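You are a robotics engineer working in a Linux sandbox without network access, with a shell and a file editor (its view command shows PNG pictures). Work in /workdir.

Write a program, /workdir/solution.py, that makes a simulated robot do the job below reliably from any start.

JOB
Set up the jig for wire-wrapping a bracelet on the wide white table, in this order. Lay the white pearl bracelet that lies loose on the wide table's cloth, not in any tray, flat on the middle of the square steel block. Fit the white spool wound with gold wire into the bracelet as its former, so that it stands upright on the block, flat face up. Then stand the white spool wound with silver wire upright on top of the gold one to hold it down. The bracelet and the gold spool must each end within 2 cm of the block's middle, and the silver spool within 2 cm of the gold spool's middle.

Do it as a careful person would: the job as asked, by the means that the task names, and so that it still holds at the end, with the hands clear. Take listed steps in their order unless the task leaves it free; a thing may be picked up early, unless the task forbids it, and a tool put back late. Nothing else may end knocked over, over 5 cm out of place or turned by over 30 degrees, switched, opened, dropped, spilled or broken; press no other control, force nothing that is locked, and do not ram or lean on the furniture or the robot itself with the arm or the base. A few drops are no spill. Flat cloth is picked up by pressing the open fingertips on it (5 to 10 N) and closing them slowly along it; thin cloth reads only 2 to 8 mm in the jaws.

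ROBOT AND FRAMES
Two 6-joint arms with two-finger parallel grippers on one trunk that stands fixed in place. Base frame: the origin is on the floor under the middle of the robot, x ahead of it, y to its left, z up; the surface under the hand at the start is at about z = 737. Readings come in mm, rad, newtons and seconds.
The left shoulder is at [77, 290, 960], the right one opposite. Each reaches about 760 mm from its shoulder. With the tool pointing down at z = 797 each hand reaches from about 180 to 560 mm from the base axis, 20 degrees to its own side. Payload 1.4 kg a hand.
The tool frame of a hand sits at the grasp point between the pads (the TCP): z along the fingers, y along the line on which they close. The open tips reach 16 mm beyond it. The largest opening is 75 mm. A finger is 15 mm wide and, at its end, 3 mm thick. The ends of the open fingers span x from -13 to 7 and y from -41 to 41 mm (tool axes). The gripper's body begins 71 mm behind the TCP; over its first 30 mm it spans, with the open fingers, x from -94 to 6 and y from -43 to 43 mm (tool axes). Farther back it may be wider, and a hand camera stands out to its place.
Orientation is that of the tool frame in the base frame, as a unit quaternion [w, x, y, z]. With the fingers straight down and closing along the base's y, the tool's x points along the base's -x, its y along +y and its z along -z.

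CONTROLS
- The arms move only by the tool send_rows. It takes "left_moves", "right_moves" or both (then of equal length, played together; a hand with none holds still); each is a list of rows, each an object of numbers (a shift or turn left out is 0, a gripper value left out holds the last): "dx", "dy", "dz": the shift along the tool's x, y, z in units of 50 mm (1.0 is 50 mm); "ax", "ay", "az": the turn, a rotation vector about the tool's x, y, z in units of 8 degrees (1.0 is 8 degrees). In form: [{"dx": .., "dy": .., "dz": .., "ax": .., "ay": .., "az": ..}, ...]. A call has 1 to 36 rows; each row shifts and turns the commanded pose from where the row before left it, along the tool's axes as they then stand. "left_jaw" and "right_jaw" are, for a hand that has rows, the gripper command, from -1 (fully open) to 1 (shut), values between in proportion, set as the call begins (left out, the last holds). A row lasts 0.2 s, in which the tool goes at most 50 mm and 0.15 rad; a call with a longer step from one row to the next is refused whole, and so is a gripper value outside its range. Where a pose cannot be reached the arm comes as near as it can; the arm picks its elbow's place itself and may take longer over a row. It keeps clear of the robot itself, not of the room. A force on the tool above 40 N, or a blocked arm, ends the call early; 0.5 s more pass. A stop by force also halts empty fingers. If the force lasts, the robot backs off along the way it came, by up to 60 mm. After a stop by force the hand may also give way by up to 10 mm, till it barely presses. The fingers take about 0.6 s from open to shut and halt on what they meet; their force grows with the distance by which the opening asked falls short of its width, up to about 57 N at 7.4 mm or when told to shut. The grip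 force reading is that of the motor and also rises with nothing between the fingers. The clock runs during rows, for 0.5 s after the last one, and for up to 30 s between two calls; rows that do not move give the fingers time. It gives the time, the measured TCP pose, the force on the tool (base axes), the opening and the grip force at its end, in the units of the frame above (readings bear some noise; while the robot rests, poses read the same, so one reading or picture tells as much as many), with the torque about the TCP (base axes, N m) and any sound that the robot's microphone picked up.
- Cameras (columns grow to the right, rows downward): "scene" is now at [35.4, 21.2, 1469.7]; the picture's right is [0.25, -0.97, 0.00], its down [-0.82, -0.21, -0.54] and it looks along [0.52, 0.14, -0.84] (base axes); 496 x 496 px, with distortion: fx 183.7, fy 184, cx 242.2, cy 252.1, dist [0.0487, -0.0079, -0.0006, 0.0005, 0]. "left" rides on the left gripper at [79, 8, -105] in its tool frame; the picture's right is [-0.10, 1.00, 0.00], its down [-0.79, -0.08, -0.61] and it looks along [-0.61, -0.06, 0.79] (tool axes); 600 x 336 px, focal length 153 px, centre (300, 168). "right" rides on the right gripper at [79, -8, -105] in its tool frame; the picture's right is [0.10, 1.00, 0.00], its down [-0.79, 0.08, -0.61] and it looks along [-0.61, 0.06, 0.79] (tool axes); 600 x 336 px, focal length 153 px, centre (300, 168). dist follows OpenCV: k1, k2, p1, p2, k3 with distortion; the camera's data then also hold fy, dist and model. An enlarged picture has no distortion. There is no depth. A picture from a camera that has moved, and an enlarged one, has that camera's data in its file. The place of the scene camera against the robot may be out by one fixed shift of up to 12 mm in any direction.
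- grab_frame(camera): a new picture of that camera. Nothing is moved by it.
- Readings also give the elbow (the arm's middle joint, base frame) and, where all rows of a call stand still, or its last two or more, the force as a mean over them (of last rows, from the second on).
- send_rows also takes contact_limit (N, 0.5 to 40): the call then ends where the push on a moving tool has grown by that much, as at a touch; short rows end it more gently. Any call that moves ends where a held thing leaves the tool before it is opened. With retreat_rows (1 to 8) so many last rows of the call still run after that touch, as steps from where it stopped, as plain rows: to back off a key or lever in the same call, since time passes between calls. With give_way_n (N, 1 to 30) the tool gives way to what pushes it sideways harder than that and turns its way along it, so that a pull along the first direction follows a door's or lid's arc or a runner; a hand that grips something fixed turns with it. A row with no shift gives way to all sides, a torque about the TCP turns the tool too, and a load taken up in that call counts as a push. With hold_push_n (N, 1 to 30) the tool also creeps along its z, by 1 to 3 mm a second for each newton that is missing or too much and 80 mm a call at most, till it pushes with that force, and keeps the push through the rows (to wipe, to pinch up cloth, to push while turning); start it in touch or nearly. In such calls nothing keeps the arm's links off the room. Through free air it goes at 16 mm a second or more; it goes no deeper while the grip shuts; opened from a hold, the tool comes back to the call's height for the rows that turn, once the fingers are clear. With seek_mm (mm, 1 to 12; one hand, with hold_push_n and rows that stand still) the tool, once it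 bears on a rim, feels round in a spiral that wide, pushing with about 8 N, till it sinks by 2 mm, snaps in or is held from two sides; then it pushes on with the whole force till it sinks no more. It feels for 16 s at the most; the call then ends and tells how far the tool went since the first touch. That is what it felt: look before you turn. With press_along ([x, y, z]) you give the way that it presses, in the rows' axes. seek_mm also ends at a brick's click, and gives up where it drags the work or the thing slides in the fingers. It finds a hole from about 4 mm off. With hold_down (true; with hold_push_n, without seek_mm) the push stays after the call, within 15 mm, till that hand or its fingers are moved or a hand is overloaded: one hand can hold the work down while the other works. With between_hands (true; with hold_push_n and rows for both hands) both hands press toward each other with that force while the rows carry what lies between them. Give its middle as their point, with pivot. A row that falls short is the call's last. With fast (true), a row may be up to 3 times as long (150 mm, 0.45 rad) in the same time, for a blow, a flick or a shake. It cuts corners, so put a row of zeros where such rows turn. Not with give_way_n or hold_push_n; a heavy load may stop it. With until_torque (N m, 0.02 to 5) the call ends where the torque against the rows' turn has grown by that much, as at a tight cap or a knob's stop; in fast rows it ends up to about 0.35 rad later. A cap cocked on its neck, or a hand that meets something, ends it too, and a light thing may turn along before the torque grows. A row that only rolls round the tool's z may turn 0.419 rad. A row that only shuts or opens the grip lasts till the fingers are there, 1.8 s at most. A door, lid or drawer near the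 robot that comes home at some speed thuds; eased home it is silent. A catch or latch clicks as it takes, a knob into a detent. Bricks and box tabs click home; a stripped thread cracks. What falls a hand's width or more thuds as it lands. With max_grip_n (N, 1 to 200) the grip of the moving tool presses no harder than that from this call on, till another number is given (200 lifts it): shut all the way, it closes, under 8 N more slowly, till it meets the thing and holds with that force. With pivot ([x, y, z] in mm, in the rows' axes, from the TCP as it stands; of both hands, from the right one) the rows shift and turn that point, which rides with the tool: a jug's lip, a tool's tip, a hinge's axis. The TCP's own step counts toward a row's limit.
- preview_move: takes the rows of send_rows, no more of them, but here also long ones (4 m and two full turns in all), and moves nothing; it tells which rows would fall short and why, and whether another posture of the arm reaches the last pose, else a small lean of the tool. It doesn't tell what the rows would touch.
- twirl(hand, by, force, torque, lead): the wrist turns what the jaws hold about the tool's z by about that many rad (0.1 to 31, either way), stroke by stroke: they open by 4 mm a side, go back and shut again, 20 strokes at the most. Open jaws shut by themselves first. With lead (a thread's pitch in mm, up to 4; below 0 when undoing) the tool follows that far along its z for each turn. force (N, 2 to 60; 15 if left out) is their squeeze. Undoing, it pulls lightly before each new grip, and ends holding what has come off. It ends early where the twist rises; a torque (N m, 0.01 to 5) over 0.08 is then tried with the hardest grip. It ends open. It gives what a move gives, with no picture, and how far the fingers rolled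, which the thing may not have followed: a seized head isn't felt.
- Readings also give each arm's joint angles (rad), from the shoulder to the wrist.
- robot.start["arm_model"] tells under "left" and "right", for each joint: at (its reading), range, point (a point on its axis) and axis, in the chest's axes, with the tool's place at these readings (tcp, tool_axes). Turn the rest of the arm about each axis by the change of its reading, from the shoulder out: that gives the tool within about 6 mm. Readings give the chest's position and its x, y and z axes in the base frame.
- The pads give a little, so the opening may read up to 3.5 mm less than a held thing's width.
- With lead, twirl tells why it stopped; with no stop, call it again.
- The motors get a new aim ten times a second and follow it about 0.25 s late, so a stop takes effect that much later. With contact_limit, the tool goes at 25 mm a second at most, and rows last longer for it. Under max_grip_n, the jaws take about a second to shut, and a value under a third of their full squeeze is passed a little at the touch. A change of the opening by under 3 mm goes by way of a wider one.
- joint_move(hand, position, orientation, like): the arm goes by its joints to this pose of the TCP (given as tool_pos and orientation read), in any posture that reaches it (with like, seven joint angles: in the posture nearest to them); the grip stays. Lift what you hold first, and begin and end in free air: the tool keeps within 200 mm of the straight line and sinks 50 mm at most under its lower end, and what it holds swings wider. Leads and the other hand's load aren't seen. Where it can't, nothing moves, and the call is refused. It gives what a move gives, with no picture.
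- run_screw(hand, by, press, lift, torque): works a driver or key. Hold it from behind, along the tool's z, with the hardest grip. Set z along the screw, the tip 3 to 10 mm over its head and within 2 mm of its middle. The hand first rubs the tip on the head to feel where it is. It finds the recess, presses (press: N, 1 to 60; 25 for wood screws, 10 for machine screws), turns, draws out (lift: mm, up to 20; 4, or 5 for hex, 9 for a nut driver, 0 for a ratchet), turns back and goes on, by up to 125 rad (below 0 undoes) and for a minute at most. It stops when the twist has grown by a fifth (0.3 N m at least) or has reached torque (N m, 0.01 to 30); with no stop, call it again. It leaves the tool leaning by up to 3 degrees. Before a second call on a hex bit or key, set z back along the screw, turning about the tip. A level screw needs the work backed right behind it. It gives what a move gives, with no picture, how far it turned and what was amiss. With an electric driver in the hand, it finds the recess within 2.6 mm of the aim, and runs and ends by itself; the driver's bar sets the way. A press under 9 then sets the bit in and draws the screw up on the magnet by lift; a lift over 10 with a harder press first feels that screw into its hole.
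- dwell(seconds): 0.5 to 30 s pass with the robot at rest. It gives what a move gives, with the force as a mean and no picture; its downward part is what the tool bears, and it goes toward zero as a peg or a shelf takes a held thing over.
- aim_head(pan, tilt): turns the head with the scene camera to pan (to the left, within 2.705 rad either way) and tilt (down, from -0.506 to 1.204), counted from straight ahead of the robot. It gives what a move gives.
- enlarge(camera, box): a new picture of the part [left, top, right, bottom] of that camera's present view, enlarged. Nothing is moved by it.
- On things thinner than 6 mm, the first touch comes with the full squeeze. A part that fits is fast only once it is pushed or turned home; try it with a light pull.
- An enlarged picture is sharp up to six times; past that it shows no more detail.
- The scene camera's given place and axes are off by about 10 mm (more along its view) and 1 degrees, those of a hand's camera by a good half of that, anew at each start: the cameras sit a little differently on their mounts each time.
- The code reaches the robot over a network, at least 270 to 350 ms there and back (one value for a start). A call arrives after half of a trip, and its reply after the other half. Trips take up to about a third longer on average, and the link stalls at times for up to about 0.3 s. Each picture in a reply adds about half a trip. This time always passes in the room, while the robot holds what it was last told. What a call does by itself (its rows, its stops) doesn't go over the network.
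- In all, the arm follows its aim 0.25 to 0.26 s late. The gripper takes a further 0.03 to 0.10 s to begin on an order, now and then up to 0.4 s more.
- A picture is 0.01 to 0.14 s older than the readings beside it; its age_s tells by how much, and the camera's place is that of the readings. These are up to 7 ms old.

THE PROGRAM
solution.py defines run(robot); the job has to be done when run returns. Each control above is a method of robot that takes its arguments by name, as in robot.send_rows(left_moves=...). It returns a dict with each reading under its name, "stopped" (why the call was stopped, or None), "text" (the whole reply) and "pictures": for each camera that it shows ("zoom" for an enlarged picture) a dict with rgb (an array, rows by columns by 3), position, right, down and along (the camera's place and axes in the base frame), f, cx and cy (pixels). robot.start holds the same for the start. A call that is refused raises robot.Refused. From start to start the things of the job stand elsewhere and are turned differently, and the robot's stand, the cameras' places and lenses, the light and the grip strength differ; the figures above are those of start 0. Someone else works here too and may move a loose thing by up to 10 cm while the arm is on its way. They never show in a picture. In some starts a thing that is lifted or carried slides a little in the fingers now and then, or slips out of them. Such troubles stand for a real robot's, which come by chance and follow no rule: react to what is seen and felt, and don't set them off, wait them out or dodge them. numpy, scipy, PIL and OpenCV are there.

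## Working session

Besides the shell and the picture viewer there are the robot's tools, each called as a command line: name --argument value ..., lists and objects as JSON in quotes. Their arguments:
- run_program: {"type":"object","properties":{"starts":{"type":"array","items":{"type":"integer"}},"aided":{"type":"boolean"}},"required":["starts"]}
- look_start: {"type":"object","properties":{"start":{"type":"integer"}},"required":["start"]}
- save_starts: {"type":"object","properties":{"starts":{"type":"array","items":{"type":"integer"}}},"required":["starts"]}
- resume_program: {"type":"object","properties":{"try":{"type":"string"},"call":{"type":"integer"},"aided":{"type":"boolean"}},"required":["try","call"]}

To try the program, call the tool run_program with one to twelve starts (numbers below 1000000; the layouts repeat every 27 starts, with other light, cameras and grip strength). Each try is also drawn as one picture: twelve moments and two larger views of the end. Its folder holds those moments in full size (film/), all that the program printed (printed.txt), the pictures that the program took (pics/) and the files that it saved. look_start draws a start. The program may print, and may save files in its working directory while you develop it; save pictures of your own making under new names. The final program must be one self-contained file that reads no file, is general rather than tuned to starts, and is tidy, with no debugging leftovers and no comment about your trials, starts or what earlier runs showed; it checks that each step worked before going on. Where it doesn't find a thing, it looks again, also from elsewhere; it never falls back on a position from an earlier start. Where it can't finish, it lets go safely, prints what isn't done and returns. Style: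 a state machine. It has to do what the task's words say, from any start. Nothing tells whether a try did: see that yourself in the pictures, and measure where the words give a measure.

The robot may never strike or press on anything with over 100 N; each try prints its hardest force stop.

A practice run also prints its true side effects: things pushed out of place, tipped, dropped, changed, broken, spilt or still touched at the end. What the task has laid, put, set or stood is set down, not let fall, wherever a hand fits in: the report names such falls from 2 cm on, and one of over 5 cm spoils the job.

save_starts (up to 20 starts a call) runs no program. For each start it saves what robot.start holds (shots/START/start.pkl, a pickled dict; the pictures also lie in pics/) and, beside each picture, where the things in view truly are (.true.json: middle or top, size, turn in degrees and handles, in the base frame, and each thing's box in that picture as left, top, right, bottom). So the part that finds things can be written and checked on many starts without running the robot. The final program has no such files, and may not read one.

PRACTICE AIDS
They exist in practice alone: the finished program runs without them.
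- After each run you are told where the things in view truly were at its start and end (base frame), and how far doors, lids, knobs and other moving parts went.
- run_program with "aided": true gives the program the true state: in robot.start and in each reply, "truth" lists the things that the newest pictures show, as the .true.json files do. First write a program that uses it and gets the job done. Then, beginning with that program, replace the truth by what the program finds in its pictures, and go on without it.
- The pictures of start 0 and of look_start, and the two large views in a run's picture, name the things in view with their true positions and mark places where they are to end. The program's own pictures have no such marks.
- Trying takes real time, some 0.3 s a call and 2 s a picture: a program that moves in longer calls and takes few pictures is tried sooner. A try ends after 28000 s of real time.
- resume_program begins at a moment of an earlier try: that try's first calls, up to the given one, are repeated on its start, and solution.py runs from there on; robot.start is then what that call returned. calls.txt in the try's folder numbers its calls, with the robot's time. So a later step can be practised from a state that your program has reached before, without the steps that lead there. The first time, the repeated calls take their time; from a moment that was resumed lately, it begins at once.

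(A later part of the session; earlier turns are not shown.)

run_program --starts '[63,64,65,66,68,69,70,71,72,73,74,75]'

```text
start 63: the program ran to its end; ended at 391 s after 287 calls; force stops 0; side effects: none; picture: runs/033_start63/film.png
truly, at the start (base frame, mm): pearl bracelet middle [402.0, -106.0, 749.0], turned 142.0 degrees; steel bench block middle [616.0, -56.0, 755.0], turned 126.0 degrees; wire spool middle [524.0, 170.0, 758.0], turned 14.0 degrees; wire spool middle [411.0, 93.0, 758.0], turned 14.0 degrees; silicone mat middle [510.0, 361.0, 746.0], turned 7.0 degrees; lemon napkin middle [510.0, 361.0, 745.0], its own corners [[384.0, 214.0, 745.0], [629.0, 208.0, 745.0], [636.0, 508.0, 745.0], [391.0, 514.0, 745.0]], 100% lying open; silicone mat middle [500.0, -360.0, 746.0], turned -1.0 degrees; gingham napkin middle [500.0, -360.0, 745.0], its own corners [[374.0, -507.0, 745.0], [619.0, -513.0, 745.0], [626.0, -213.0, 745.0], [381.0, -207.0, 745.0]], 100% lying open
truly, at the end (base frame, mm): pearl bracelet middle [622.0, -56.0, 769.0], turned 118.0 degrees; steel bench block middle [616.0, -56.0, 755.0], turned 126.0 degrees; wire spool middle [621.0, -56.0, 778.0], turned -47.0 degrees; wire spool middle [622.0, -56.0, 804.0], turned -7.0 degrees; silicone mat middle [500.0, -360.0, 746.0], turned -1.0 degrees; gingham napkin middle [500.0, -360.0, 745.0], its own corners [[374.0, -507.0, 745.0], [619.0, -513.0, 745.0], [626.0, -213.0, 745.0], [381.0, -207.0, 745.0]], 100% lying open; silicone mat middle [510.0, 361.0, 746.0], turned 7.0 degrees; lemon napkin middle [510.0, 361.0, 745.0], its own corners [[384.0, 214.0, 745.0], [629.0, 208.0, 745.0], [636.0, 508.0, 745.0], [391.0, 514.0, 745.0]], 100%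 lying open; resin bottle cap middle [507.0, -635.0, 806.0], turned -17.0 degrees; small resin bottle middle [507.0, -635.0, 770.0], turned -17.0 degrees; ultraviolet torch button middle [564.0, -687.0, 838.0], slid to -0.0 (shut 0.0, open 2.0); ultraviolet torch button middle [563.0, 692.0, 838.0], slid to -0.0 (shut 0.0, open 2.0); necklace cord middle [461.0, -706.0, 746.0]; ultraviolet torch middle [564.0, -687.0, 790.0], turned 48.0 degrees; ultraviolet torch middle [563.0, 692.0, 790.0], turned 61.0 degrees; resin bottle cap middle [622.0, 653.0, 806.0], turned 39.0 degrees
truly, parts that move: ultraviolet torch button slides from 0 (shut) to 2 (open) mm: -0 at the start, -0 to -0 on the way, -0 at the end
lift: the left arm stopped: stopped in row 6 (left hand): the held thing left the tool; the commanded pose is now the measured one
The jig is set up.

start 64: the program ran to its end; ended at 444 s after 334 calls; force stops 0; side effects: none; picture: runs/033_start64/film.png
truly, at the start (base frame, mm): pearl bracelet middle [411.0, -94.0, 749.0], turned 24.0 degrees; steel bench block middle [554.0, 10.0, 755.0], turned 124.0 degrees; wire spool middle [446.0, 188.0, 758.0], turned 142.0 degrees; wire spool middle [417.0, 63.0, 758.0], turned 62.0 degrees; silicone mat middle [460.0, 411.0, 746.0], turned 7.0 degrees; lemon napkin middle [460.0, 411.0, 745.0], its own corners [[334.0, 264.0, 745.0], [579.0, 258.0, 745.0], [586.0, 558.0, 745.0], [341.0, 564.0, 745.0]], 100% lying open; silicone mat middle [450.0, -310.0, 746.0], turned -1.0 degrees; gingham napkin middle [450.0, -310.0, 745.0], its own corners [[324.0, -457.0, 745.0], [569.0, -463.0, 745.0], [576.0, -163.0, 745.0], [331.0, -157.0, 745.0]], 100% lying open; stirring stick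 middle [647.0, 213.0, 746.0], turned 25.0 degrees; stirring stick middle [662.0, 220.0, 746.0], turned 25.0 degrees
truly, at the end (base frame, mm): pearl bracelet middle [556.0, 16.0, 769.0], turned 7.0 degrees; steel bench block middle [554.0, 10.0, 755.0], turned 124.0 degrees; wire spool middle [556.0, 16.0, 778.0], turned 113.0 degrees; wire spool middle [555.0, 18.0, 804.0], turned 73.0 degrees; silicone mat middle [460.0, 411.0, 746.0], turned 7.0 degrees; lemon napkin middle [460.0, 411.0, 745.0], its own corners [[334.0, 264.0, 745.0], [579.0, 258.0, 745.0], [586.0, 558.0, 745.0], [341.0, 564.0, 745.0]], 100% lying open; silicone mat middle [450.0, -310.0, 746.0], turned -1.0 degrees; gingham napkin middle [450.0, -310.0, 745.0], its own corners [[324.0, -457.0, 745.0], [569.0, -463.0, 745.0], [576.0, -163.0, 745.0], [331.0, -157.0, 745.0]], 100% lying open; resin bottle cap middle [457.0, -585.0, 806.0], turned -17.0 degrees; small resin bottle middle [457.0, -585.0, 770.0], turned -17.0 degrees; ultraviolet torch button middle [514.0, -637.0, 838.0], slid to -0.0 (shut 0.0, open 2.0); ultraviolet torch middle [514.0, -637.0, 790.0], turned 48.0 degrees; necklace cord middle [411.0, -656.0, 746.0]; stirring stick middle [631.0, -401.0, 746.0], turned 13.0 degrees; stirring stick middle [647.0, -398.0, 746.0], turned 13.0 degrees; clear tub middle [640.0, -561.0, 770.0], turned 0.0 degrees
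truly, parts that move: ultraviolet torch button slides from 0 (shut) to 2 (open) mm: -0 at the start, -0 to -0 on the way, -0 at the end
carry: the steel block is out of reach with this grip
lift: the left arm stopped: stopped in row 5 (left hand): the held thing left the tool; the commanded pose is now the measured one
descend: the silver spool is no longer where it was seen
The jig is set up.

start 65: the program ran to its end; ended at 262 s after 199 calls; force stops 0; side effects: none; picture: runs/033_start65/film.png
truly, at the start (base frame, mm): pearl bracelet middle [364.0, -112.0, 749.0], turned 86.0 degrees; steel bench block middle [540.0, 18.0, 755.0], turned -162.0 degrees; wire spool middle [548.0, 134.0, 758.0], turned 128.0 degrees; wire spool middle [354.0, 134.0, 758.0], turned 129.0 degrees; silicone mat middle [500.0, -360.0, 746.0], turned -1.0 degrees; gingham napkin middle [500.0, -360.0, 745.0], its own corners [[374.0, -507.0, 745.0], [619.0, -513.0, 745.0], [626.0, -213.0, 745.0], [381.0, -207.0, 745.0]], 100% lying open; silicone mat middle [510.0, 361.0, 746.0], turned 7.0 degrees; lemon napkin middle [510.0, 361.0, 745.0], its own corners [[384.0, 214.0, 745.0], [629.0, 208.0, 745.0], [636.0, 508.0, 745.0], [391.0, 514.0, 745.0]], 100% lying open
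truly, at the end (base frame, mm): pearl bracelet middle [540.0, 23.0, 769.0], turned 102.0 degrees; steel bench block middle [540.0, 18.0, 755.0], turned -162.0 degrees; wire spool middle [540.0, 24.0, 778.0], turned 118.0 degrees; wire spool middle [538.0, 23.0, 804.0], turned 129.0 degrees; silicone mat middle [510.0, 361.0, 746.0], turned 7.0 degrees; silicone mat middle [500.0, -360.0, 746.0], turned -1.0 degrees; lemon napkin middle [510.0, 361.0, 745.0], its own corners [[384.0, 214.0, 745.0], [629.0, 208.0, 745.0], [636.0, 508.0, 745.0], [391.0, 514.0, 745.0]], 100% lying open; gingham napkin middle [500.0, -360.0, 745.0], its own corners [[374.0, -507.0, 745.0], [619.0, -513.0, 745.0], [626.0, -213.0, 745.0], [381.0, -207.0, 745.0]], 100% lying open; resin bottle cap middle [507.0, -635.0, 806.0], turned -17.0 degrees; small resin bottle middle [507.0, -635.0, 770.0], turned -17.0 degrees; ultraviolet torch button middle [564.0, -687.0, 838.0], slid to -0.0 (shut 0.0, open 2.0); ultraviolet torch button middle [563.0, 692.0, 838.0], slid to -0.0 (shut 0.0, open 2.0); necklace cord middle [461.0, -706.0, 746.0]; ultraviolet torch middle [563.0, 692.0, 790.0], turned 61.0 degrees; ultraviolet torch middle [564.0, -687.0, 790.0], turned 48.0 degrees; resin bottle cap middle [622.0, 653.0, 806.0], turned 39.0 degrees
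truly, parts that move: ultraviolet torch button slides from 0 (shut) to 2 (open) mm: -0 at the start, -0 to -0 on the way, -0 at the end
descend: the gold spool is no longer where it was seen
The jig is set up.

start 66: the program ran to its end; ended at 524 s after 338 calls; force stops 0; side effects: none; picture: runs/033_start66/film.png
truly, at the start (base frame, mm): pearl bracelet middle [573.0, -140.0, 749.0], turned -165.0 degrees; steel bench block middle [474.0, 27.0, 755.0], turned 30.0 degrees; wire spool middle [631.0, 14.0, 758.0], turned -49.0 degrees; wire spool middle [470.0, 159.0, 758.0], turned 8.0 degrees; resin bottle cap middle [557.0, -635.0, 806.0], turned -17.0 degrees; small resin bottle middle [557.0, -635.0, 770.0], turned -17.0 degrees; necklace cord middle [511.0, -706.0, 746.0]; silicone mat middle [560.0, 361.0, 746.0], turned 7.0 degrees; lemon napkin middle [560.0, 361.0, 745.0], its own corners [[434.0, 214.0, 745.0], [679.0, 208.0, 745.0], [686.0, 508.0, 745.0], [441.0, 514.0, 745.0]], 100% lying open; silicone mat middle [550.0, -360.0, 746.0], turned -1.0 degrees; gingham napkin middle [550.0, -360.0, 745.0], its own corners [[424.0, -507.0, 745.0], [669.0, -513.0, 745.0], [676.0, -213.0, 745.0], [431.0, -207.0, 745.0]], 100% lying open; ultraviolet torch button middle [614.0, -687.0, 838.0], slid to -0.0 (shut 0.0, open 2.0); ultraviolet torch middle [614.0, -687.0, 790.0], turned 48.0 degrees; stirring stick middle [747.0, 163.0, 746.0], turned 25.0 degrees; stirring stick middle [762.0, 170.0, 746.0], turned 25.0 degrees
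truly, at the end (base frame, mm): pearl bracelet middle [471.0, 21.0, 769.0], turned -144.0 degrees; steel bench block middle [474.0, 27.0, 755.0], turned 30.0 degrees; wire spool middle [471.0, 21.0, 778.0], turned 21.0 degrees; wire spool middle [469.0, 23.0, 804.0], turned -10.0 degrees; silicone mat middle [560.0, 361.0, 746.0], turned 7.0 degrees; lemon napkin middle [560.0, 361.0, 745.0], its own corners [[434.0, 214.0, 745.0], [679.0, 208.0, 745.0], [686.0, 508.0, 745.0], [441.0, 514.0, 745.0]], 100% lying open; silicone mat middle [550.0, -360.0, 746.0], turned -1.0 degrees; gingham napkin middle [550.0, -360.0, 745.0], its own corners [[424.0, -507.0, 745.0], [669.0, -513.0, 745.0], [676.0, -213.0, 745.0], [431.0, -207.0, 745.0]], 100% lying open; resin bottle cap middle [557.0, -635.0, 806.0], turned -17.0 degrees; small resin bottle middle [557.0, -635.0, 770.0], turned -17.0 degrees; ultraviolet torch button middle [613.0, 692.0, 838.0], slid to -0.0 (shut 0.0, open 2.0); necklace cord middle [511.0, -706.0, 746.0]
truly, parts that move: ultraviolet torch button slides from 0 (shut) to 2 (open) mm: -0 at the start, -0 to -0 on the way, -0 at the end
carry: the left arm stopped: stopped in row 6 (left hand): the held thing left the tool; the commanded pose is now the measured one
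lift: the right arm stopped: stopped in row 3 (right hand): the held thing left the tool; the commanded pose is now the measured one
lift: the left arm stopped: stopped in row 6 (left hand): the held thing left the tool; the commanded pose is now the measured one
The jig is set up.

start 68: the program ran to its end; ended at 242 s after 193 calls; force stops 0; side effects: none; picture: runs/033_start68/film.png
truly, at the start (base frame, mm): pearl bracelet middle [582.0, -204.0, 749.0], turned 12.0 degrees; steel bench block middle [495.0, -63.0, 755.0], turned 61.0 degrees; wire spool middle [541.0, 63.0, 758.0], turned 139.0 degrees; wire spool middle [302.0, 96.0, 758.0], turned -111.0 degrees; resin bottle cap middle [457.0, -685.0, 806.0], turned -17.0 degrees; silicone mat middle [450.0, -410.0, 746.0], turned -1.0 degrees; gingham napkin middle [450.0, -410.0, 745.0], its own corners [[324.0, -557.0, 745.0], [569.0, -563.0, 745.0], [576.0, -263.0, 745.0], [331.0, -257.0, 745.0]], 100% lying open; small resin bottle middle [457.0, -685.0, 770.0], turned -17.0 degrees; ultraviolet torch button middle [514.0, -737.0, 838.0], slid to -0.0 (shut 0.0, open 2.0); necklace cord middle [411.0, -756.0, 746.0]; silicone mat middle [460.0, 311.0, 746.0], turned 7.0 degrees; lemon napkin middle [460.0, 311.0, 745.0], its own corners [[334.0, 164.0, 745.0], [579.0, 158.0, 745.0], [586.0, 458.0, 745.0], [341.0, 464.0, 745.0]], 100% lying open; ultraviolet torch middle [514.0, -737.0, 790.0], turned 48.0 degrees; stirring stick middle [631.0, -501.0, 746.0], turned 13.0 degrees; stirring stick middle [647.0, -498.0, 746.0], turned 13.0 degrees; clear tub middle [640.0, -661.0, 770.0], turned 0.0 degrees
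truly, at the end (base frame, mm): pearl bracelet middle [493.0, -61.0, 769.0], turned 6.0 degrees; steel bench block middle [495.0, -63.0, 755.0], turned 61.0 degrees; wire spool middle [493.0, -60.0, 778.0], turned 108.0 degrees; wire spool middle [492.0, -61.0, 804.0], turned -142.0 degrees; silicone mat middle [450.0, -410.0, 746.0], turned -1.0 degrees; gingham napkin middle [450.0, -410.0, 745.0], its own corners [[324.0, -557.0, 745.0], [569.0, -563.0, 745.0], [576.0, -263.0, 745.0], [331.0, -257.0, 745.0]], 100% lying open; silicone mat middle [460.0, 311.0, 746.0], turned 7.0 degrees; lemon napkin middle [460.0, 311.0, 745.0], its own corners [[334.0, 164.0, 745.0], [579.0, 158.0, 745.0], [586.0, 458.0, 745.0], [341.0, 464.0, 745.0]], 100% lying open; ultraviolet torch button middle [513.0, 642.0, 838.0], slid to -0.0 (shut 0.0, open 2.0); resin bottle cap middle [457.0, -685.0, 806.0], turned -17.0 degrees; resin bottle cap middle [572.0, 603.0, 806.0], turned 39.0 degrees; ultraviolet torch middle [513.0, 642.0, 790.0], turned 61.0 degrees; small resin bottle middle [457.0, -685.0, 770.0], turned -17.0 degrees; small resin bottle middle [572.0, 603.0, 770.0], turned 39.0 degrees; stirring stick middle [631.0, -501.0, 746.0], turned 13.0 degrees; stirring stick middle [647.0, -498.0, 746.0], turned 13.0 degrees
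truly, parts that move: ultraviolet torch button slides from 0 (shut) to 2 (open) mm: -0 at the start, -0 to -0 on the way, -0 at the end
The jig is set up.

start 69: the program ran to its end; ended at 285 s after 214 calls; force stops 0; side effects: none; picture: runs/033_start69/film.png
truly, at the start (base frame, mm): pearl bracelet middle [416.0, -150.0, 749.0], turned -133.0 degrees; steel bench block middle [589.0, -6.0, 755.0], turned 162.0 degrees; wire spool middle [512.0, 145.0, 758.0], turned -16.0 degrees; wire spool middle [318.0, 49.0, 758.0], turned -24.0 degrees; silicone mat middle [450.0, -360.0, 746.0], turned -1.0 degrees; gingham napkin middle [450.0, -360.0, 745.0], its own corners [[324.0, -507.0, 745.0], [569.0, -513.0, 745.0], [576.0, -213.0, 745.0], [331.0, -207.0, 745.0]], 100% lying open; silicone mat middle [460.0, 361.0, 746.0], turned 7.0 degrees; lemon napkin middle [460.0, 361.0, 745.0], its own corners [[334.0, 214.0, 745.0], [579.0, 208.0, 745.0], [586.0, 508.0, 745.0], [341.0, 514.0, 745.0]], 100% lying open; stirring stick middle [647.0, 163.0, 746.0], turned 25.0 degrees; stirring stick middle [662.0, 170.0, 746.0], turned 25.0 degrees; jet lighter middle [778.0, -286.0, 799.0], turned 93.0 degrees
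truly, at the end (base frame, mm): pearl bracelet middle [591.0, 2.0, 769.0], turned -141.0 degrees; steel bench block middle [589.0, -6.0, 755.0], turned 162.0 degrees; wire spool middle [590.0, 2.0, 778.0], turned -32.0 degrees; wire spool middle [590.0, 3.0, 804.0], turned -11.0 degrees; silicone mat middle [450.0, -360.0, 746.0], turned -1.0 degrees; gingham napkin middle [450.0, -360.0, 745.0], its own corners [[324.0, -507.0, 745.0], [569.0, -513.0, 745.0], [576.0, -213.0, 745.0], [331.0, -207.0, 745.0]], 100% lying open; silicone mat middle [460.0, 361.0, 746.0], turned 7.0 degrees; lemon napkin middle [460.0, 361.0, 745.0], its own corners [[334.0, 214.0, 745.0], [579.0, 208.0, 745.0], [586.0, 508.0, 745.0], [341.0, 514.0, 745.0]], 100% lying open; resin bottle cap middle [457.0, -635.0, 806.0], turned -17.0 degrees; small resin bottle middle [457.0, -635.0, 770.0], turned -17.0 degrees; ultraviolet torch button middle [514.0, -687.0, 838.0], slid to -0.0 (shut 0.0, open 2.0); ultraviolet torch button middle [513.0, 692.0, 838.0], slid to -0.0 (shut 0.0, open 2.0); stirring stick middle [631.0, -451.0, 746.0], turned 13.0 degrees; resin bottle cap middle [572.0, 653.0, 806.0], turned 39.0 degrees; ultraviolet torch middle [514.0, -687.0, 790.0], turned 48.0 degrees; necklace cord middle [411.0, -706.0, 746.0]
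truly, parts that move: ultraviolet torch button slides from 0 (shut) to 2 (open) mm: -0 at the start, -0 to -0 on the way, -0 at the end
descend: the gold spool is no longer where it was seen
The jig is set up.

start 70: the program ran to its end; ended at 330 s after 238 calls; force stops 0; side effects: none; picture: runs/033_start70/film.png
truly, at the start (base frame, mm): pearl bracelet middle [561.0, -133.0, 749.0], turned 80.0 degrees; steel bench block middle [393.0, -52.0, 755.0], turned 27.0 degrees; wire spool middle [519.0, 6.0, 758.0], turned 118.0 degrees; wire spool middle [500.0, 161.0, 758.0], turned 57.0 degrees; silicone mat middle [510.0, 361.0, 746.0], turned 7.0 degrees; lemon napkin middle [510.0, 361.0, 745.0], its own corners [[384.0, 214.0, 745.0], [629.0, 208.0, 745.0], [636.0, 508.0, 745.0], [391.0, 514.0, 745.0]], 100% lying open; silicone mat middle [500.0, -360.0, 746.0], turned -1.0 degrees; gingham napkin middle [500.0, -360.0, 745.0], its own corners [[374.0, -507.0, 745.0], [619.0, -513.0, 745.0], [626.0, -213.0, 745.0], [381.0, -207.0, 745.0]], 100% lying open
truly, at the end (base frame, mm): pearl bracelet middle [396.0, -65.0, 769.0], turned 104.0 degrees; steel bench block middle [393.0, -52.0, 755.0], turned 27.0 degrees; wire spool middle [396.0, -65.0, 778.0], turned 120.0 degrees; wire spool middle [394.0, -65.0, 804.0], turned 28.0 degrees; silicone mat middle [500.0, -360.0, 746.0], turned -1.0 degrees; gingham napkin middle [500.0, -360.0, 745.0], its own corners [[374.0, -507.0, 745.0], [619.0, -513.0, 745.0], [626.0, -213.0, 745.0], [381.0, -207.0, 745.0]], 100% lying open; silicone mat middle [510.0, 361.0, 746.0], turned 7.0 degrees; lemon napkin middle [510.0, 361.0, 745.0], its own corners [[384.0, 214.0,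 745.0], [629.0, 208.0, 745.0], [636.0, 508.0, 745.0], [391.0, 514.0, 745.0]], 100% lying open; resin bottle cap middle [507.0, -635.0, 806.0], turned -17.0 degrees; small resin bottle middle [507.0, -635.0, 770.0], turned -17.0 degrees; ultraviolet torch button middle [563.0, 692.0, 838.0], slid to -0.0 (shut 0.0, open 2.0); necklace cord middle [461.0, -706.0, 746.0]; ultraviolet torch middle [564.0, -687.0, 790.0], turned 48.0 degrees; ultraviolet torch middle [563.0, 692.0, 790.0], turned 61.0 degrees; resin bottle cap middle [622.0, 653.0, 806.0], turned 39.0 degrees; stirring stick middle [681.0, -451.0, 746.0], turned 13.0 degrees
truly, parts that move: ultraviolet torch button slides from 0 (shut) to 2 (open) mm: -0 at the start, -0 to -0 on the way, -0 at the end
lift: the left arm stopped: stopped in row 6 (left hand): the held thing left the tool; the commanded pose is now the measured one
descend: the gold spool is no longer where it was seen
The jig is set up.

start 71: the program ran to its end; ended at 450 s after 309 calls; force stops 0; side effects: none; picture: runs/033_start71/film.png
truly, at the start (base frame, mm): pearl bracelet middle [407.0, -144.0, 749.0], turned -1.0 degrees; steel bench block middle [612.0, -81.0, 755.0], turned -131.0 degrees; wire spool middle [596.0, 42.0, 758.0], turned 79.0 degrees; wire spool middle [466.0, 62.0, 758.0], turned -151.0 degrees; silicone mat middle [500.0, -410.0, 746.0], turned -1.0 degrees; gingham napkin middle [500.0, -410.0, 745.0], its own corners [[374.0, -557.0, 745.0], [619.0, -563.0, 745.0], [626.0, -263.0, 745.0], [381.0, -257.0, 745.0]], 100% lying open; silicone mat middle [510.0, 311.0, 746.0], turned 7.0 degrees; lemon napkin middle [510.0, 311.0, 745.0], its own corners [[384.0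, 164.0, 745.0], [629.0, 158.0, 745.0], [636.0, 458.0, 745.0], [391.0, 464.0, 745.0]], 100% lying open
truly, at the end (base frame, mm): pearl bracelet middle [614.0, -80.0, 769.0], turned -9.0 degrees; steel bench block middle [612.0, -81.0, 755.0], turned -131.0 degrees; wire spool middle [614.0, -80.0, 778.0], turned 40.0 degrees; wire spool middle [613.0, -81.0, 804.0], turned -171.0 degrees; silicone mat middle [500.0, -410.0, 746.0], turned -1.0 degrees; gingham napkin middle [500.0, -410.0, 745.0], its own corners [[374.0, -557.0, 745.0], [619.0, -563.0, 745.0], [626.0, -263.0, 745.0], [381.0, -257.0, 745.0]], 100% lying open; silicone mat middle [510.0, 311.0, 746.0], turned 7.0 degrees; lemon napkin middle [510.0, 311.0, 745.0], its own corners [[384.0, 164.0, 745.0], [629.0, 158.0, 745.0], [636.0, 458.0, 745.0], [391.0, 464.0, 745.0]], 100% lying open; ultraviolet torch button middle [563.0, 642.0, 838.0], slid to -0.0 (shut 0.0, open 2.0); resin bottle cap middle [507.0, -685.0, 806.0], turned -17.0 degrees; ultraviolet torch middle [563.0, 642.0, 790.0], turned 61.0 degrees; small resin bottle middle [507.0, -685.0, 770.0], turned -17.0 degrees; resin bottle cap middle [622.0, 603.0, 806.0], turned 39.0 degrees; small resin bottle middle [622.0, 603.0, 770.0], turned 39.0 degrees; ultraviolet torch button middle [564.0, -737.0, 838.0], slid to -0.0 (shut 0.0, open 2.0); stirring stick middle [681.0, -501.0, 746.0], turned 13.0 degrees
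truly, parts that move: ultraviolet torch button slides from 0 (shut) to 2 (open) mm: -0 at the start, -0 to -0 on the way, -0 at the end; jet lighter trigger slides from 0 (shut) to 2 (open) mm: -0 at the start, -0 to -0 on the way, -0 at the end
carry: the steel block is out of reach with this grip
put_aside: the left arm stopped: stopped in row 10 (left hand): the held thing left the tool; the commanded pose is now the measured one
The jig is set up.

start 72: the program ran to its end; ended at 430 s after 356 calls; force stops 0; side effects: none; picture: runs/033_start72/film.png
truly, at the start (base frame, mm): pearl bracelet middle [601.0, -153.0, 749.0], turned 160.0 degrees; steel bench block middle [469.0, -54.0, 755.0], turned 44.0 degrees; wire spool middle [628.0, 32.0, 758.0], turned 128.0 degrees; wire spool middle [490.0, 100.0, 758.0], turned -27.0 degrees; silicone mat middle [500.0, -360.0, 746.0], turned -1.0 degrees; gingham napkin middle [500.0, -360.0, 745.0], its own corners [[374.0, -507.0, 745.0], [619.0, -513.0, 745.0], [626.0, -213.0, 745.0], [381.0, -207.0, 745.0]], 100% lying open; silicone mat middle [510.0, 361.0, 746.0], turned 7.0 degrees; lemon napkin middle [510.0, 361.0, 745.0], its own corners [[384.0, 214.0, 745.0], [629.0, 208.0, 745.0], [636.0, 508.0, 745.0], [391.0, 514.0, 745.0]], 100% lying open; stirring stick middle [697.0, 163.0, 746.0], turned 25.0 degrees; stirring stick middle [712.0, 170.0, 746.0], turned 25.0 degrees
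truly, at the end (base frame, mm): pearl bracelet middle [464.0, -55.0, 769.0], turned -162.0 degrees; steel bench block middle [469.0, -54.0, 755.0], turned 44.0 degrees; wire spool middle [464.0, -55.0, 778.0], turned 123.0 degrees; wire spool middle [464.0, -54.0, 804.0], turned -44.0 degrees; silicone mat middle [500.0, -360.0, 746.0], turned -1.0 degrees; gingham napkin middle [500.0, -360.0, 745.0], its own corners [[374.0, -507.0, 745.0], [619.0, -513.0, 745.0], [626.0, -213.0, 745.0], [381.0, -207.0, 745.0]], 100% lying open; silicone mat middle [510.0, 361.0, 746.0], turned 7.0 degrees; lemon napkin middle [510.0, 361.0, 745.0], its own corners [[384.0, 214.0, 745.0], [629.0, 208.0, 745.0], [636.0, 508.0, 745.0], [391.0, 514.0, 745.0]], 100% lying open; resin bottle cap middle [507.0, -635.0, 806.0], turned -17.0 degrees; small resin bottle middle [507.0, -635.0, 770.0], turned -17.0 degrees; ultraviolet torch button middle [564.0, -687.0, 838.0], slid to -0.0 (shut 0.0, open 2.0); ultraviolet torch button middle [563.0, 692.0, 838.0], slid to -0.0 (shut 0.0, open 2.0); necklace cord middle [461.0, -706.0, 746.0]; ultraviolet torch middle [564.0, -687.0, 790.0], turned 48.0 degrees; ultraviolet torch middle [563.0, 692.0, 790.0], turned 61.0 degrees; resin bottle cap middle [622.0, 653.0, 806.0], turned 39.0 degrees
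truly, parts that move: ultraviolet torch button slides from 0 (shut) to 2 (open) mm: -0 at the start, -0 to -0 on the way, -0 at the end; jet lighter trigger slides from 0 (shut) to 2 (open) mm: -0 at the start, -0 to -0 on the way, -0 at the end
The jig is set up.

start 73: the program ran to its end; ended at 240 s after 182 calls; force stops 0; side effects: none; picture: runs/033_start73/film.png
truly, at the start (base frame, mm): pearl bracelet middle [561.0, -153.0, 749.0], turned 61.0 degrees; steel bench block middle [346.0, -18.0, 755.0], turned 3.0 degrees; wire spool middle [555.0, 11.0, 758.0], turned -30.0 degrees; wire spool middle [432.0, 154.0, 758.0], turned -110.0 degrees; small resin bottle middle [457.0, -635.0, 770.0], turned -17.0 degrees; necklace cord middle [411.0, -706.0, 746.0]; silicone mat middle [450.0, -360.0, 746.0], turned -1.0 degrees; gingham napkin middle [450.0, -360.0, 745.0], its own corners [[324.0, -507.0, 745.0], [569.0, -513.0, 745.0], [576.0, -213.0, 745.0], [331.0, -207.0, 745.0]], 100% lying open; ultraviolet torch middle [514.0, -687.0, 790.0], turned 48.0 degrees; silicone mat middle [460.0, 361.0, 746.0], turned 7.0 degrees; lemon napkin middle [460.0, 361.0, 745.0], its own corners [[334.0, 214.0, 745.0], [579.0, 208.0, 745.0], [586.0, 508.0, 745.0], [341.0, 514.0, 745.0]], 100% lying open; stirring stick middle [631.0, -451.0, 746.0], turned 13.0 degrees; clear tub middle [640.0, -611.0, 770.0], turned 0.0 degrees; stirring stick middle [647.0, -448.0, 746.0], turned 13.0 degrees; tissue pompom middle [622.0, -807.0, 862.0], turned -20.0 degrees; stirring stick middle [647.0, 163.0, 746.0], turned 25.0 degrees
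truly, at the end (base frame, mm): pearl bracelet middle [342.0, -14.0, 769.0], turned 86.0 degrees; steel bench block middle [346.0, -18.0, 755.0], turned 3.0 degrees; wire spool middle [342.0, -14.0, 778.0], turned -48.0 degrees; wire spool middle [340.0, -13.0, 804.0], turned -137.0 degrees; silicone mat middle [460.0, 361.0, 746.0], turned 7.0 degrees; silicone mat middle [450.0, -360.0, 746.0], turned -1.0 degrees; lemon napkin middle [460.0, 361.0, 745.0], its own corners [[334.0, 214.0, 745.0], [579.0, 208.0, 745.0], [586.0, 508.0, 745.0], [341.0, 514.0, 745.0]], 100% lying open; gingham napkin middle [450.0, -360.0, 745.0], its own corners [[324.0, -507.0, 745.0], [569.0, -513.0, 745.0], [576.0, -213.0, 745.0], [331.0, -207.0, 745.0]], 100% lying open; resin bottle cap middle [457.0, -635.0, 806.0], turned -17.0 degrees; small resin bottle middle [457.0, -635.0, 770.0], turned -17.0 degrees; ultraviolet torch button middle [514.0, -687.0, 838.0], slid to -0.0 (shut 0.0, open 2.0); ultraviolet torch button middle [513.0, 692.0, 838.0], slid to -0.0 (shut 0.0, open 2.0); stirring stick middle [631.0, -451.0, 746.0], turned 13.0 degrees; resin bottle cap middle [572.0, 653.0, 806.0], turned 39.0 degrees; ultraviolet torch middle [514.0, -687.0, 790.0], turned 48.0 degrees; necklace cord middle [411.0, -706.0, 746.0]
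truly, parts that move: ultraviolet torch button slides from 0 (shut) to 2 (open) mm: -0 at the start, -0 to -0 on the way, -0 at the end
The jig is set up.

start 74: the program ran to its end; ended at 356 s after 255 calls; force stops 0; side effects: none; picture: runs/033_start74/film.png
truly, at the start (base frame, mm): pearl bracelet middle [322.0, -35.0, 749.0], turned 74.0 degrees; steel bench block middle [572.0, 0.0, 755.0], turned -175.0 degrees; wire spool middle [496.0, 206.0, 758.0], turned 156.0 degrees; wire spool middle [361.0, 154.0, 758.0], turned -173.0 degrees; silicone mat middle [460.0, 411.0, 746.0], turned 7.0 degrees; lemon napkin middle [460.0, 411.0, 745.0], its own corners [[334.0, 264.0, 745.0], [579.0, 258.0, 745.0], [586.0, 558.0, 745.0], [341.0, 564.0, 745.0]], 100% lying open; stirring stick middle [647.0, 213.0, 746.0], turned 25.0 degrees; stirring stick middle [662.0, 220.0, 746.0], turned 25.0 degrees; silicone mat middle [450.0, -310.0, 746.0], turned -1.0 degrees; gingham napkin middle [450.0, -310.0, 745.0], its own corners [[324.0, -457.0, 745.0], [569.0, -463.0, 745.0], [576.0, -163.0, 745.0], [331.0, -157.0, 745.0]], 100% lying open
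truly, at the end (base frame, mm): pearl bracelet middle [568.0, -5.0, 769.0], turned 58.0 degrees; steel bench block middle [572.0, 0.0, 755.0], turned -175.0 degrees; wire spool middle [567.0, -4.0, 778.0], turned 134.0 degrees; wire spool middle [567.0, -5.0, 804.0], turned 160.0 degrees; silicone mat middle [460.0, 411.0, 746.0], turned 7.0 degrees; lemon napkin middle [460.0, 411.0, 745.0], its own corners [[334.0, 264.0, 745.0], [579.0, 258.0, 745.0], [586.0, 558.0, 745.0], [341.0, 564.0, 745.0]], 100% lying open; silicone mat middle [450.0, -310.0, 746.0], turned -1.0 degrees; gingham napkin middle [450.0, -310.0, 745.0], its own corners [[324.0, -457.0, 745.0], [569.0, -463.0, 745.0], [576.0, -163.0, 745.0], [331.0, -157.0, 745.0]], 100% lying open; resin bottle cap middle [457.0, -585.0, 806.0], turned -17.0 degrees; small resin bottle middle [457.0, -585.0, 770.0], turned -17.0 degrees; ultraviolet torch button middle [514.0, -637.0, 838.0], slid to -0.0 (shut 0.0, open 2.0); necklace cord middle [411.0, -656.0, 746.0]; ultraviolet torch middle [514.0, -637.0, 790.0], turned 48.0 degrees; stirring stick middle [631.0, -401.0, 746.0], turned 13.0 degrees; stirring stick middle [647.0, -398.0, 746.0], turned 13.0 degrees; glass bead middle [621.0, -561.0, 754.0], turned 0.0 degrees
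truly, parts that move: ultraviolet torch button slides from 0 (shut) to 2 (open) mm: -0 at the start, -0 to -0 on the way, -0 at the end
carry: the steel block is out of reach with this grip
The jig is set up.

start 75: the program ran to its end; ended at 294 s after 231 calls; force stops 0; side effects: none; picture: runs/033_start75/film.png
truly, at the start (base frame, mm): pearl bracelet middle [418.0, -163.0, 749.0], turned 12.0 degrees; steel bench block middle [574.0, -118.0, 755.0], turned -108.0 degrees; wire spool middle [533.0, 27.0, 758.0], turned 30.0 degrees; wire spool middle [427.0, -23.0, 758.0], turned -82.0 degrees; silicone mat middle [450.0, -410.0, 746.0], turned -1.0 degrees; gingham napkin middle [450.0, -410.0, 745.0], its own corners [[324.0, -557.0, 745.0], [569.0, -563.0, 745.0], [576.0, -263.0, 745.0], [331.0, -257.0, 745.0]], 100% lying open; silicone mat middle [460.0, 311.0, 746.0], turned 7.0 degrees; lemon napkin middle [460.0, 311.0, 745.0], its own corners [[334.0, 164.0, 745.0], [579.0, 158.0, 745.0], [586.0, 458.0, 745.0], [341.0, 464.0, 745.0]], 100% lying open; stirring stick middle [647.0, 113.0, 746.0], turned 25.0 degrees; stirring stick middle [662.0, 120.0, 746.0], turned 25.0 degrees
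truly, at the end (base frame, mm): pearl bracelet middle [571.0, -122.0, 769.0], turned 15.0 degrees; steel bench block middle [574.0, -118.0, 755.0], turned -108.0 degrees; wire spool middle [571.0, -122.0, 778.0], turned 30.0 degrees; wire spool middle [569.0, -124.0, 804.0], turned -90.0 degrees; silicone mat middle [450.0, -410.0, 746.0], turned -1.0 degrees; gingham napkin middle [450.0, -410.0, 745.0], its own corners [[324.0, -557.0, 745.0], [569.0, -563.0, 745.0], [576.0, -263.0, 745.0], [331.0, -257.0, 745.0]], 100% lying open; silicone mat middle [460.0, 311.0, 746.0], turned 7.0 degrees; lemon napkin middle [460.0, 311.0, 745.0], its own corners [[334.0, 164.0, 745.0], [579.0, 158.0, 745.0], [586.0, 458.0, 745.0], [341.0, 464.0, 745.0]], 100% lying open; resin bottle cap middle [457.0, -685.0, 806.0], turned -17.0 degrees; resin bottle cap middle [572.0, 603.0, 806.0], turned 39.0 degrees; ultraviolet torch middle [513.0, 642.0, 790.0], turned 61.0 degrees; small resin bottle middle [457.0, -685.0, 770.0], turned -17.0 degrees; small resin bottle middle [572.0, 603.0, 770.0], turned 39.0 degrees; stirring stick middle [631.0, -501.0, 746.0], turned 13.0 degrees; stirring stick middle [647.0, -498.0, 746.0], turned 13.0 degrees; ultraviolet torch button middle [514.0, -737.0, 838.0], slid to -0.0 (shut 0.0, open 2.0)
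truly, parts that move: ultraviolet torch button slides from 0 (shut) to 2 (open) mm: -0 at the start, -0 to -0 on the way, -0 at the end
The jig is set up.
```

```bash
cd /workdir && grep -c "out of reach with this grip" runs/02[5-7]_*/trace.txt | grep -v ":0"; for s in 64 71 74; do grep -v " mv " runs/033_start$s/trace.txt | grep -E "^!!|choose brac|search (br|st)" | head -6 | cut -c1-190; n=$(grep -n "^!! carry: the steel" runs/033_start$s/trace.txt | head -1 | cut -d: -f1); sed -n "$((n-4)),$((n-2))p" runs/033_start$s/trace.txt | cut -c1-160; echo; done; grep -E "^==|REL" runs/033_start72/trace.txt | tr '\n' ' ' | sed 's/== //g; s/ spool//g' | cut -c1-1500; echo; echo; grep -E "^  G|REL|^== (centre|hook|unhook|release|ease)|search steel|choose" runs/033_start70/trace.txt | cut -c1-190
```

```text
runs/025_start23/trace.txt:1
runs/025_start26/trace.txt:1
runs/026_start37/trace.txt:1
choose bracelet left tilt -12 swing -114 -33.0 spot None [array([538.9,  22.4]), array([401.7, -79.6]), array([435.3, 194.9]), array([407.3,  73.2])] [0. 0. 0.]
  search bracelet [413.1 -79.8 736.5] lean [1.7 1.6] 12 Br0.54/1.0 Br0.55/1.0 Br0.55/1.0 Br0.55/1.0 mount [-1.2 -0.3  5.2]
  search steel block [557.7  22.1 735.6] lean [1.2 3.4] 49 Bl0.79/0.6 Bl0.84/0.7 Bl0.58/0.7 Bl0.84/0.6 mount [-1.2 -0.3  5.2]
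!! carry: the steel block is out of reach with this grip
choose bracelet left tilt 32 swing 0 -33.0 spot None [array([554. ,  22.1]), array([421.8, -77.7]), array([450.4, 194.6]), array([422.4,  72.9])] [15.1 -0.3  0. ]
  search bracelet [416.2 -80.9 736.1] lean [1.8 4.1] 77 Br0.44/1.0 Br0.44/1.0 Br0.44/1.0 Br0.44/1.0 mount [-1.2 -0.3  5.2]
== carry bracelet
   47 mv l t64.4 p [530.5  45.9 805.4] d [126.7  95.4   7.8] lag [-1.4 -1.6  3.1] F [-4.3, 3.5, 1.4] w 8.4 40.4 span 490  
  held [-7.4 32.9 18.3] lean [-4.4 -0.4] 48 Br0.34/0.8 Br0.33/0.8 Br0.34/0.8 Br0.34/0.8

choose bracelet right tilt 38 swing -25 -33.0 spot None [array([636.7, -80.8]), array([ 432.2, -140.7]), array([621.2,  40.5]), array([492.3,  61.3])] [0. 0. 0.]
  search bracelet [ 406.5 -156.2  733.9] lean [-4.3  2.7] 12 Br0.47/0.7 Br0.47/0.7 Br0.16/0.6 Br0.07/1.0 mount [ 1.  -0.8  6. ]
  search steel block [614.7 -86.4 735.4] lean [-4.9  2.5] 45 Bl0.71/0.7 Bl0.71/0.7 Bl0.14/0.7 Bl0.55/0.7 mount [ 1.  -0.8  6. ]
!! carry: the steel block is out of reach with this grip
choose bracelet right tilt 38 swing 0 -33.0 spot None [array([612.8, -91.4]), array([ 406.1, -147.6]), array([597.4,  29.9]), array([468.5,  50.8])] [-23.8 -10.5   0. ]
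  search bracelet [ 404.5 -150.5  733.1] lean [-4.9  2.2] 71 Br0.38/1.0 Br0.38/1.0 Br0.38/1.0 Br0.38/1.0 mount [ 1.  -0.8  6. ]
== carry bracelet
   43 mv r t61.8 p [ 618.  -123.5  806.3] d [204.3  56.1  11.9] lag [-0.3  3.6  8.1] F [-4.2, -0.7, 0.7] w 7.7 37.6 span 489  
  held [ 5.7 32.7 17.1] lean [ 3.5 -1.8] 44 Br0.47/0.8 Br0.48/0.8 Br0.48/0.8 Br0.47/0.8

choose bracelet right tilt 30 swing -25 -33.0 spot None [array([575.1, -30.3]), array([323.5, -64. ]), array([495.4, 176.4]), array([361. , 126.2])] [0. 0. 0.]
  search bracelet [316.4 -13.2 758.9] lean [ 4.9 -0.5] 14 Br0.40/1.0 Br0.41/1.0 Br0.40/1.0 Br0.08/1.0 mount [ 1.4 -1.1 -4.7]
choose bracelet right tilt -20 swing 114 33.0 spot None [array([575.1, -30.3]), array([316.4, -13.2]), array([495.4, 176.4]), array([361. , 126.2])] [0. 0. 0.]
  search bracelet [310.1 -12.4 746.9] lean [4.8 0.2] 18 Br0.59/0.9 Br0.59/0.9 Br0.58/0.9 Br0.09/1.0 mount [ 1.4 -1.1 -4.7]
  search steel block [575.2  10.1 750.6] lean [ 6.1 -1.4] 52 Bl0.75/0.5 Bl0.56/0.5 Bl0.53/0.5 Bl0.14/0.6 mount [ 1.4 -1.1 -4.7]
!! carry: the steel block is out of reach with this grip
   49 mv r t71.2 p [295.9 -59.2 812.1] d [-0.7  1.5  7.7] lag [-2.3 -3.  -4.6] F [0.5, -0.1, -2.4] w 9.2 16.7 span 292  
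   50 mv r t74.9 p [553.7 -53.  813.4] d [257.8   6.2   1.3] lag [0.2 3.4 3. ] F [-6.5, -4.6, 0.5] w 9.1 33.5 span 489  
  held [ -2.7 -32.2  21.7] lean [-0.1 -0.6] 51 Br0.50/0.8 Br0.50/0.8 Br0.51/0.8 Br0.50/0.8

prepare  survey  approach bracelet descend bracelet grasp bracelet lift bracelet carry bracelet align bracelet lower bracelet release bracelet inspect bracelet   REL brace [ 2.7 -3.6  0.2] 2.4 steel ok 66 Br0.52 Bl0.76 survey bracelet approach gold descend gold grasp gold lift gold carry gold align gold hook gold ease_in gold unhook gold align gold hook gold ease_in gold unhook gold align gold hook gold ease_in gold centre gold release gold inspect gold   REL gold  [-2.   2.6 -1.6] 0.5 brace [-4.2  3.4  0.5] 0.7 steel ok 296 Sp0.43 Br0.48 Bl0.68 survey gold approach silver descend silver grasp silver lift silver carry silver align silver lower silver release silver inspect silver   REL silve [ 1.  -2.4  0. ] 2.1 brace [-4.4  3.3 -0.3] 1.6 steel ok 354 Sp0.53 Br0.48 Bl0.59 survey silver finish silver 


choose bracelet right tilt -4 swing -75 -33.0 spot None [array([368. , -45.1]), array([ 533.3, -126.4]), array([493.8,   9.2]), array([476.7, 160.5])] [0. 0. 0.]
  search steel block [391.2 -54.8 738.6] lean [-2.8  2.7] 44 Bl0.63/0.7 Bl0.47/0.7 Bl0.40/0.7 Bl0.42/0.7 mount [ 5.5 -7.  -7.1]
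== release bracelet
  REL brace [ 5.  -3.7  0.8] 0.8 steel ok 67 Br0.42 Bl0.71
choose gold spool left tilt 20 swing 0 0.0 spot None [array([391.2, -57.7]), array([398. , -57.9]), array([517. ,   0.2]), array([499.8, 151.4])] [23.1 -9.   0. ]
  search steel block [396.5 -59.1 736.9] lean [-2.8  2.8] 99 Bl0.69/1.0 Bl0.43/0.9 Bl0.42/0.9 Bl0.68/1.0 mount [ 5.5 -7.  -7.1]
  REL brace [ 3.7 -3.1  0.8] 1.3 steel ok 100 Br0.55 Bl0.71
choose gold spool left tilt 18 swing 0 0.0 spot None [array([396.4, -59.2]), array([402.1, -59.1]), array([516.3,  10.1]), array([499.9, 152.2])] [23.2 -8.3  0. ]
choose gold spool left tilt 18 swing 0 0.0 spot None [array([396.4, -59.2]), array([402.1, -59.1]), array([516.4,  11.4]), array([499.9, 152.2])] [23.2 -8.3  0. ]
choose gold spool right tilt 18 swing 0 0.0 spot None [array([396.4, -59.2]), array([402.1, -59.1]), array([524.9, -66. ]), array([499.9, 152.2])] [23.2 -8.3  0. ]
  G out -7.0 lat 4.4 h 16.1 lean 4.9 -0.6 lag -4 1 -7 ring 419.2
  G out 5.1 lat 0.8 h 16.6 lean 8.1 -0.8 lag -4 2 -7 ring 419.7
  G out 5.3 lat 0.7 h 16.5 lean 8.1 -0.7 lag -4 2 -7 ring 419.7
  G out 5.2 lat -0.5 h 11.2 lean 8.7 -0.1 lag -3 2 -0 ring 419.7
== hook gold spool
  G out 5.1 lat -0.5 h 11.1 lean 8.6 -0.1 lag -3 2 -0 ring 419.6
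  G out 1.4 lat 0.2 h 9.3 lean 7.2 -0.3 lag -2 2 -0 ring 416.3
== ease_in gold spool
  G out 2.3 lat 0.2 h 6.9 lean 7.1 -0.2 lag -0 2 3 ring 414.8
  G out 3.3 lat -0.1 h 7.1 lean 6.7 0.3 lag 1 2 3 ring 415.5
  G out 2.8 lat -0.1 h 6.3 lean 5.9 0.8 lag 2 2 4 ring 415.3
  G out 2.1 lat -0.2 h 1.2 lean 4.5 0.7 lag 2 2 4 ring 412.3
== centre gold spool
  G out 2.0 lat -0.2 h 1.1 lean 4.2 0.7 lag 3 3 7 ring 412.2
== release gold spool
  REL gold  [ 0.7 -2.5 -2.5] 0.4 brace [ -7.7 -15.    4.3] 1.0 steel ok 183 Sp0.45 Br0.60 Bl0.64
choose silver spool left tilt 14 swing 0 0.0 spot None [array([397.3, -57. ]), array([397.9, -72.3]), array([400.2, -71.4]), array([499.9, 152.2])] [23.2 -8.3  0. ]
== release silver spool
  REL silve [ 0.1  1.8 -1.5] 1.4 brace [ -4.  -12.2   2.6] 1.2 steel ok 236 Sp0.66 Br0.53 Bl0.75
```

```bash
cd /workdir && n=$(grep -n "^== carry gold" runs/033_start70/trace.txt | tail -1 | cut -d: -f1); sed -n "$n,\$p" runs/033_start70/trace.txt | grep -E "^==|track brac|search|REL| mv " | awk '/== survey/{exit}1' | grep -vE " mv " | cut -c1-120; sed -n "$n,\$p" runs/033_start70/trace.txt | awk '/== centre/{f=1} /== survey/{exit} f' | grep " mv " | cut -c1-150; grep -E "calib" runs/033_start70/trace.txt
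```

```text
== carry gold spool
  search bracelet [401.4 -57.  759. ] lean [-2.3  1.6] 152 Br0.56/0.5 Br0.60/0.5 Br0.23/0.5 Br0.22/0.5 mount [ 5.5 -7.  
== align gold spool
  track bracelet [401.5 -56.9 758.9] lean [-2.5  1.5] 153 Sp0.60/0.9 Sp0.60/0.9 Sp0.60/0.9 Sp0.60/0.9 Br0.64/0.5
  track bracelet [402.1 -56.9 759.2] lean [-2.4  1.4] 155 Sp0.59/0.9 Sp0.59/0.9 Sp0.59/0.9 Sp0.59/0.9 Br0.56/0.6
  track bracelet [402.1 -56.9 759.2] lean [-2.4  1.2] 156 Sp0.60/0.9 Sp0.60/0.9 Sp0.60/0.9 Sp0.60/0.9 Br0.57/0.6
  track bracelet [402.3 -57.  758.6] lean [-2.4  1.5] 162 Sp0.62/0.9 Sp0.62/0.9 Sp0.62/0.9 Sp0.62/0.9 Br0.55/0.6
== hook gold spool
  track bracelet [402.2 -57.1 758.7] lean [-2.4  1.4] 163 Sp0.62/0.9 Sp0.62/0.9 Sp0.62/0.9 Sp0.61/0.9 Br0.53/0.6
  track bracelet [399.3 -58.8 758.7] lean [-2.4  1.5] 165 Sp0.65/0.8 Sp0.64/0.8 Sp0.64/0.8 Sp0.64/0.8 Br0.63/0.6
== ease_in gold spool
  track bracelet [397.8 -59.2 758.8] lean [-2.6  1.6] 168 Sp0.66/0.8 Sp0.66/0.8 Sp0.66/0.8 Sp0.66/0.8 Br0.63/0.5
  track bracelet [398.3 -58.7 759.1] lean [-2.6  1.5] 170 Sp0.65/0.9 Sp0.65/0.9 Sp0.65/0.9 Sp0.65/0.9 Br0.65/0.6
  track bracelet [397.9 -58.5 759.2] lean [-2.6  1.4] 173 Sp0.66/0.9 Sp0.66/0.9 Sp0.67/0.9 Sp0.66/0.9 Br0.64/0.5
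  track bracelet [395.9 -60.9 759.5] lean [-2.6  1.2] 177 Sp0.71/0.7 Sp0.71/0.6 Sp0.70/0.7 Sp0.70/0.7 Br0.62/0.5
== centre gold spool
  track bracelet [396.1 -61.4 759.8] lean [-2.5  1.2] 179 Sp0.67/0.7 Sp0.68/0.7 Sp0.68/0.7 Sp0.67/0.7 Br0.62/0.5
== release gold spool
== inspect gold spool
  REL gold  [ 0.7 -2.5 -2.5] 0.4 brace [ -7.7 -15.    4.3] 1.0 steel ok 183 Sp0.45 Br0.60 Bl0.64
   178 mv r t250.9 p [393.5 -62.2 787.1] d [ 0.9 -0.3  0. ] lag [ 4.7 -0.5  6.5] F [-0.8, -0.9, 3.2] w 54.9 16.5 span 359  
   180 mv r t252.8 p [394.  -62.7 787.2] d [ 1.1 -0.4 -0.1] lag [ 1.1 -0.4 -0.1] F [0.6, 0.8, -0.3] w 54.9 16.7 span 358  
   181 mv r t254.6 p [394.6 -62.1 788.4] d [0.6 0.6 1.2] lag [1.7 0.2 1.1] F [1.3, 0.8, 1.2] w 74.7 0.1 span 358  
   182 mv r t256.4 p [391.3 -63.7 834.8] d [-3.3 -1.6 46.4] lag [-1.6 -1.4 -8.6] F [0.4, -0.5, -1.8] w 74.7 0.1 span 373  
  calib left 0.78 [ 2.6 -2.9  4.3] 1 Fi0.78/1.0 Fi0.78/1.0 Fi0.78/1.0 Fi0.78/1.0 Fi0.78/1.0
  calib right 0.75 [ 5.5 -7.  -7.1] 2 Fi0.39/1.0 Fi0.39/1.0 Fi0.74/1.0 Fi0.74/1.0 Fi0.75/1.0
```

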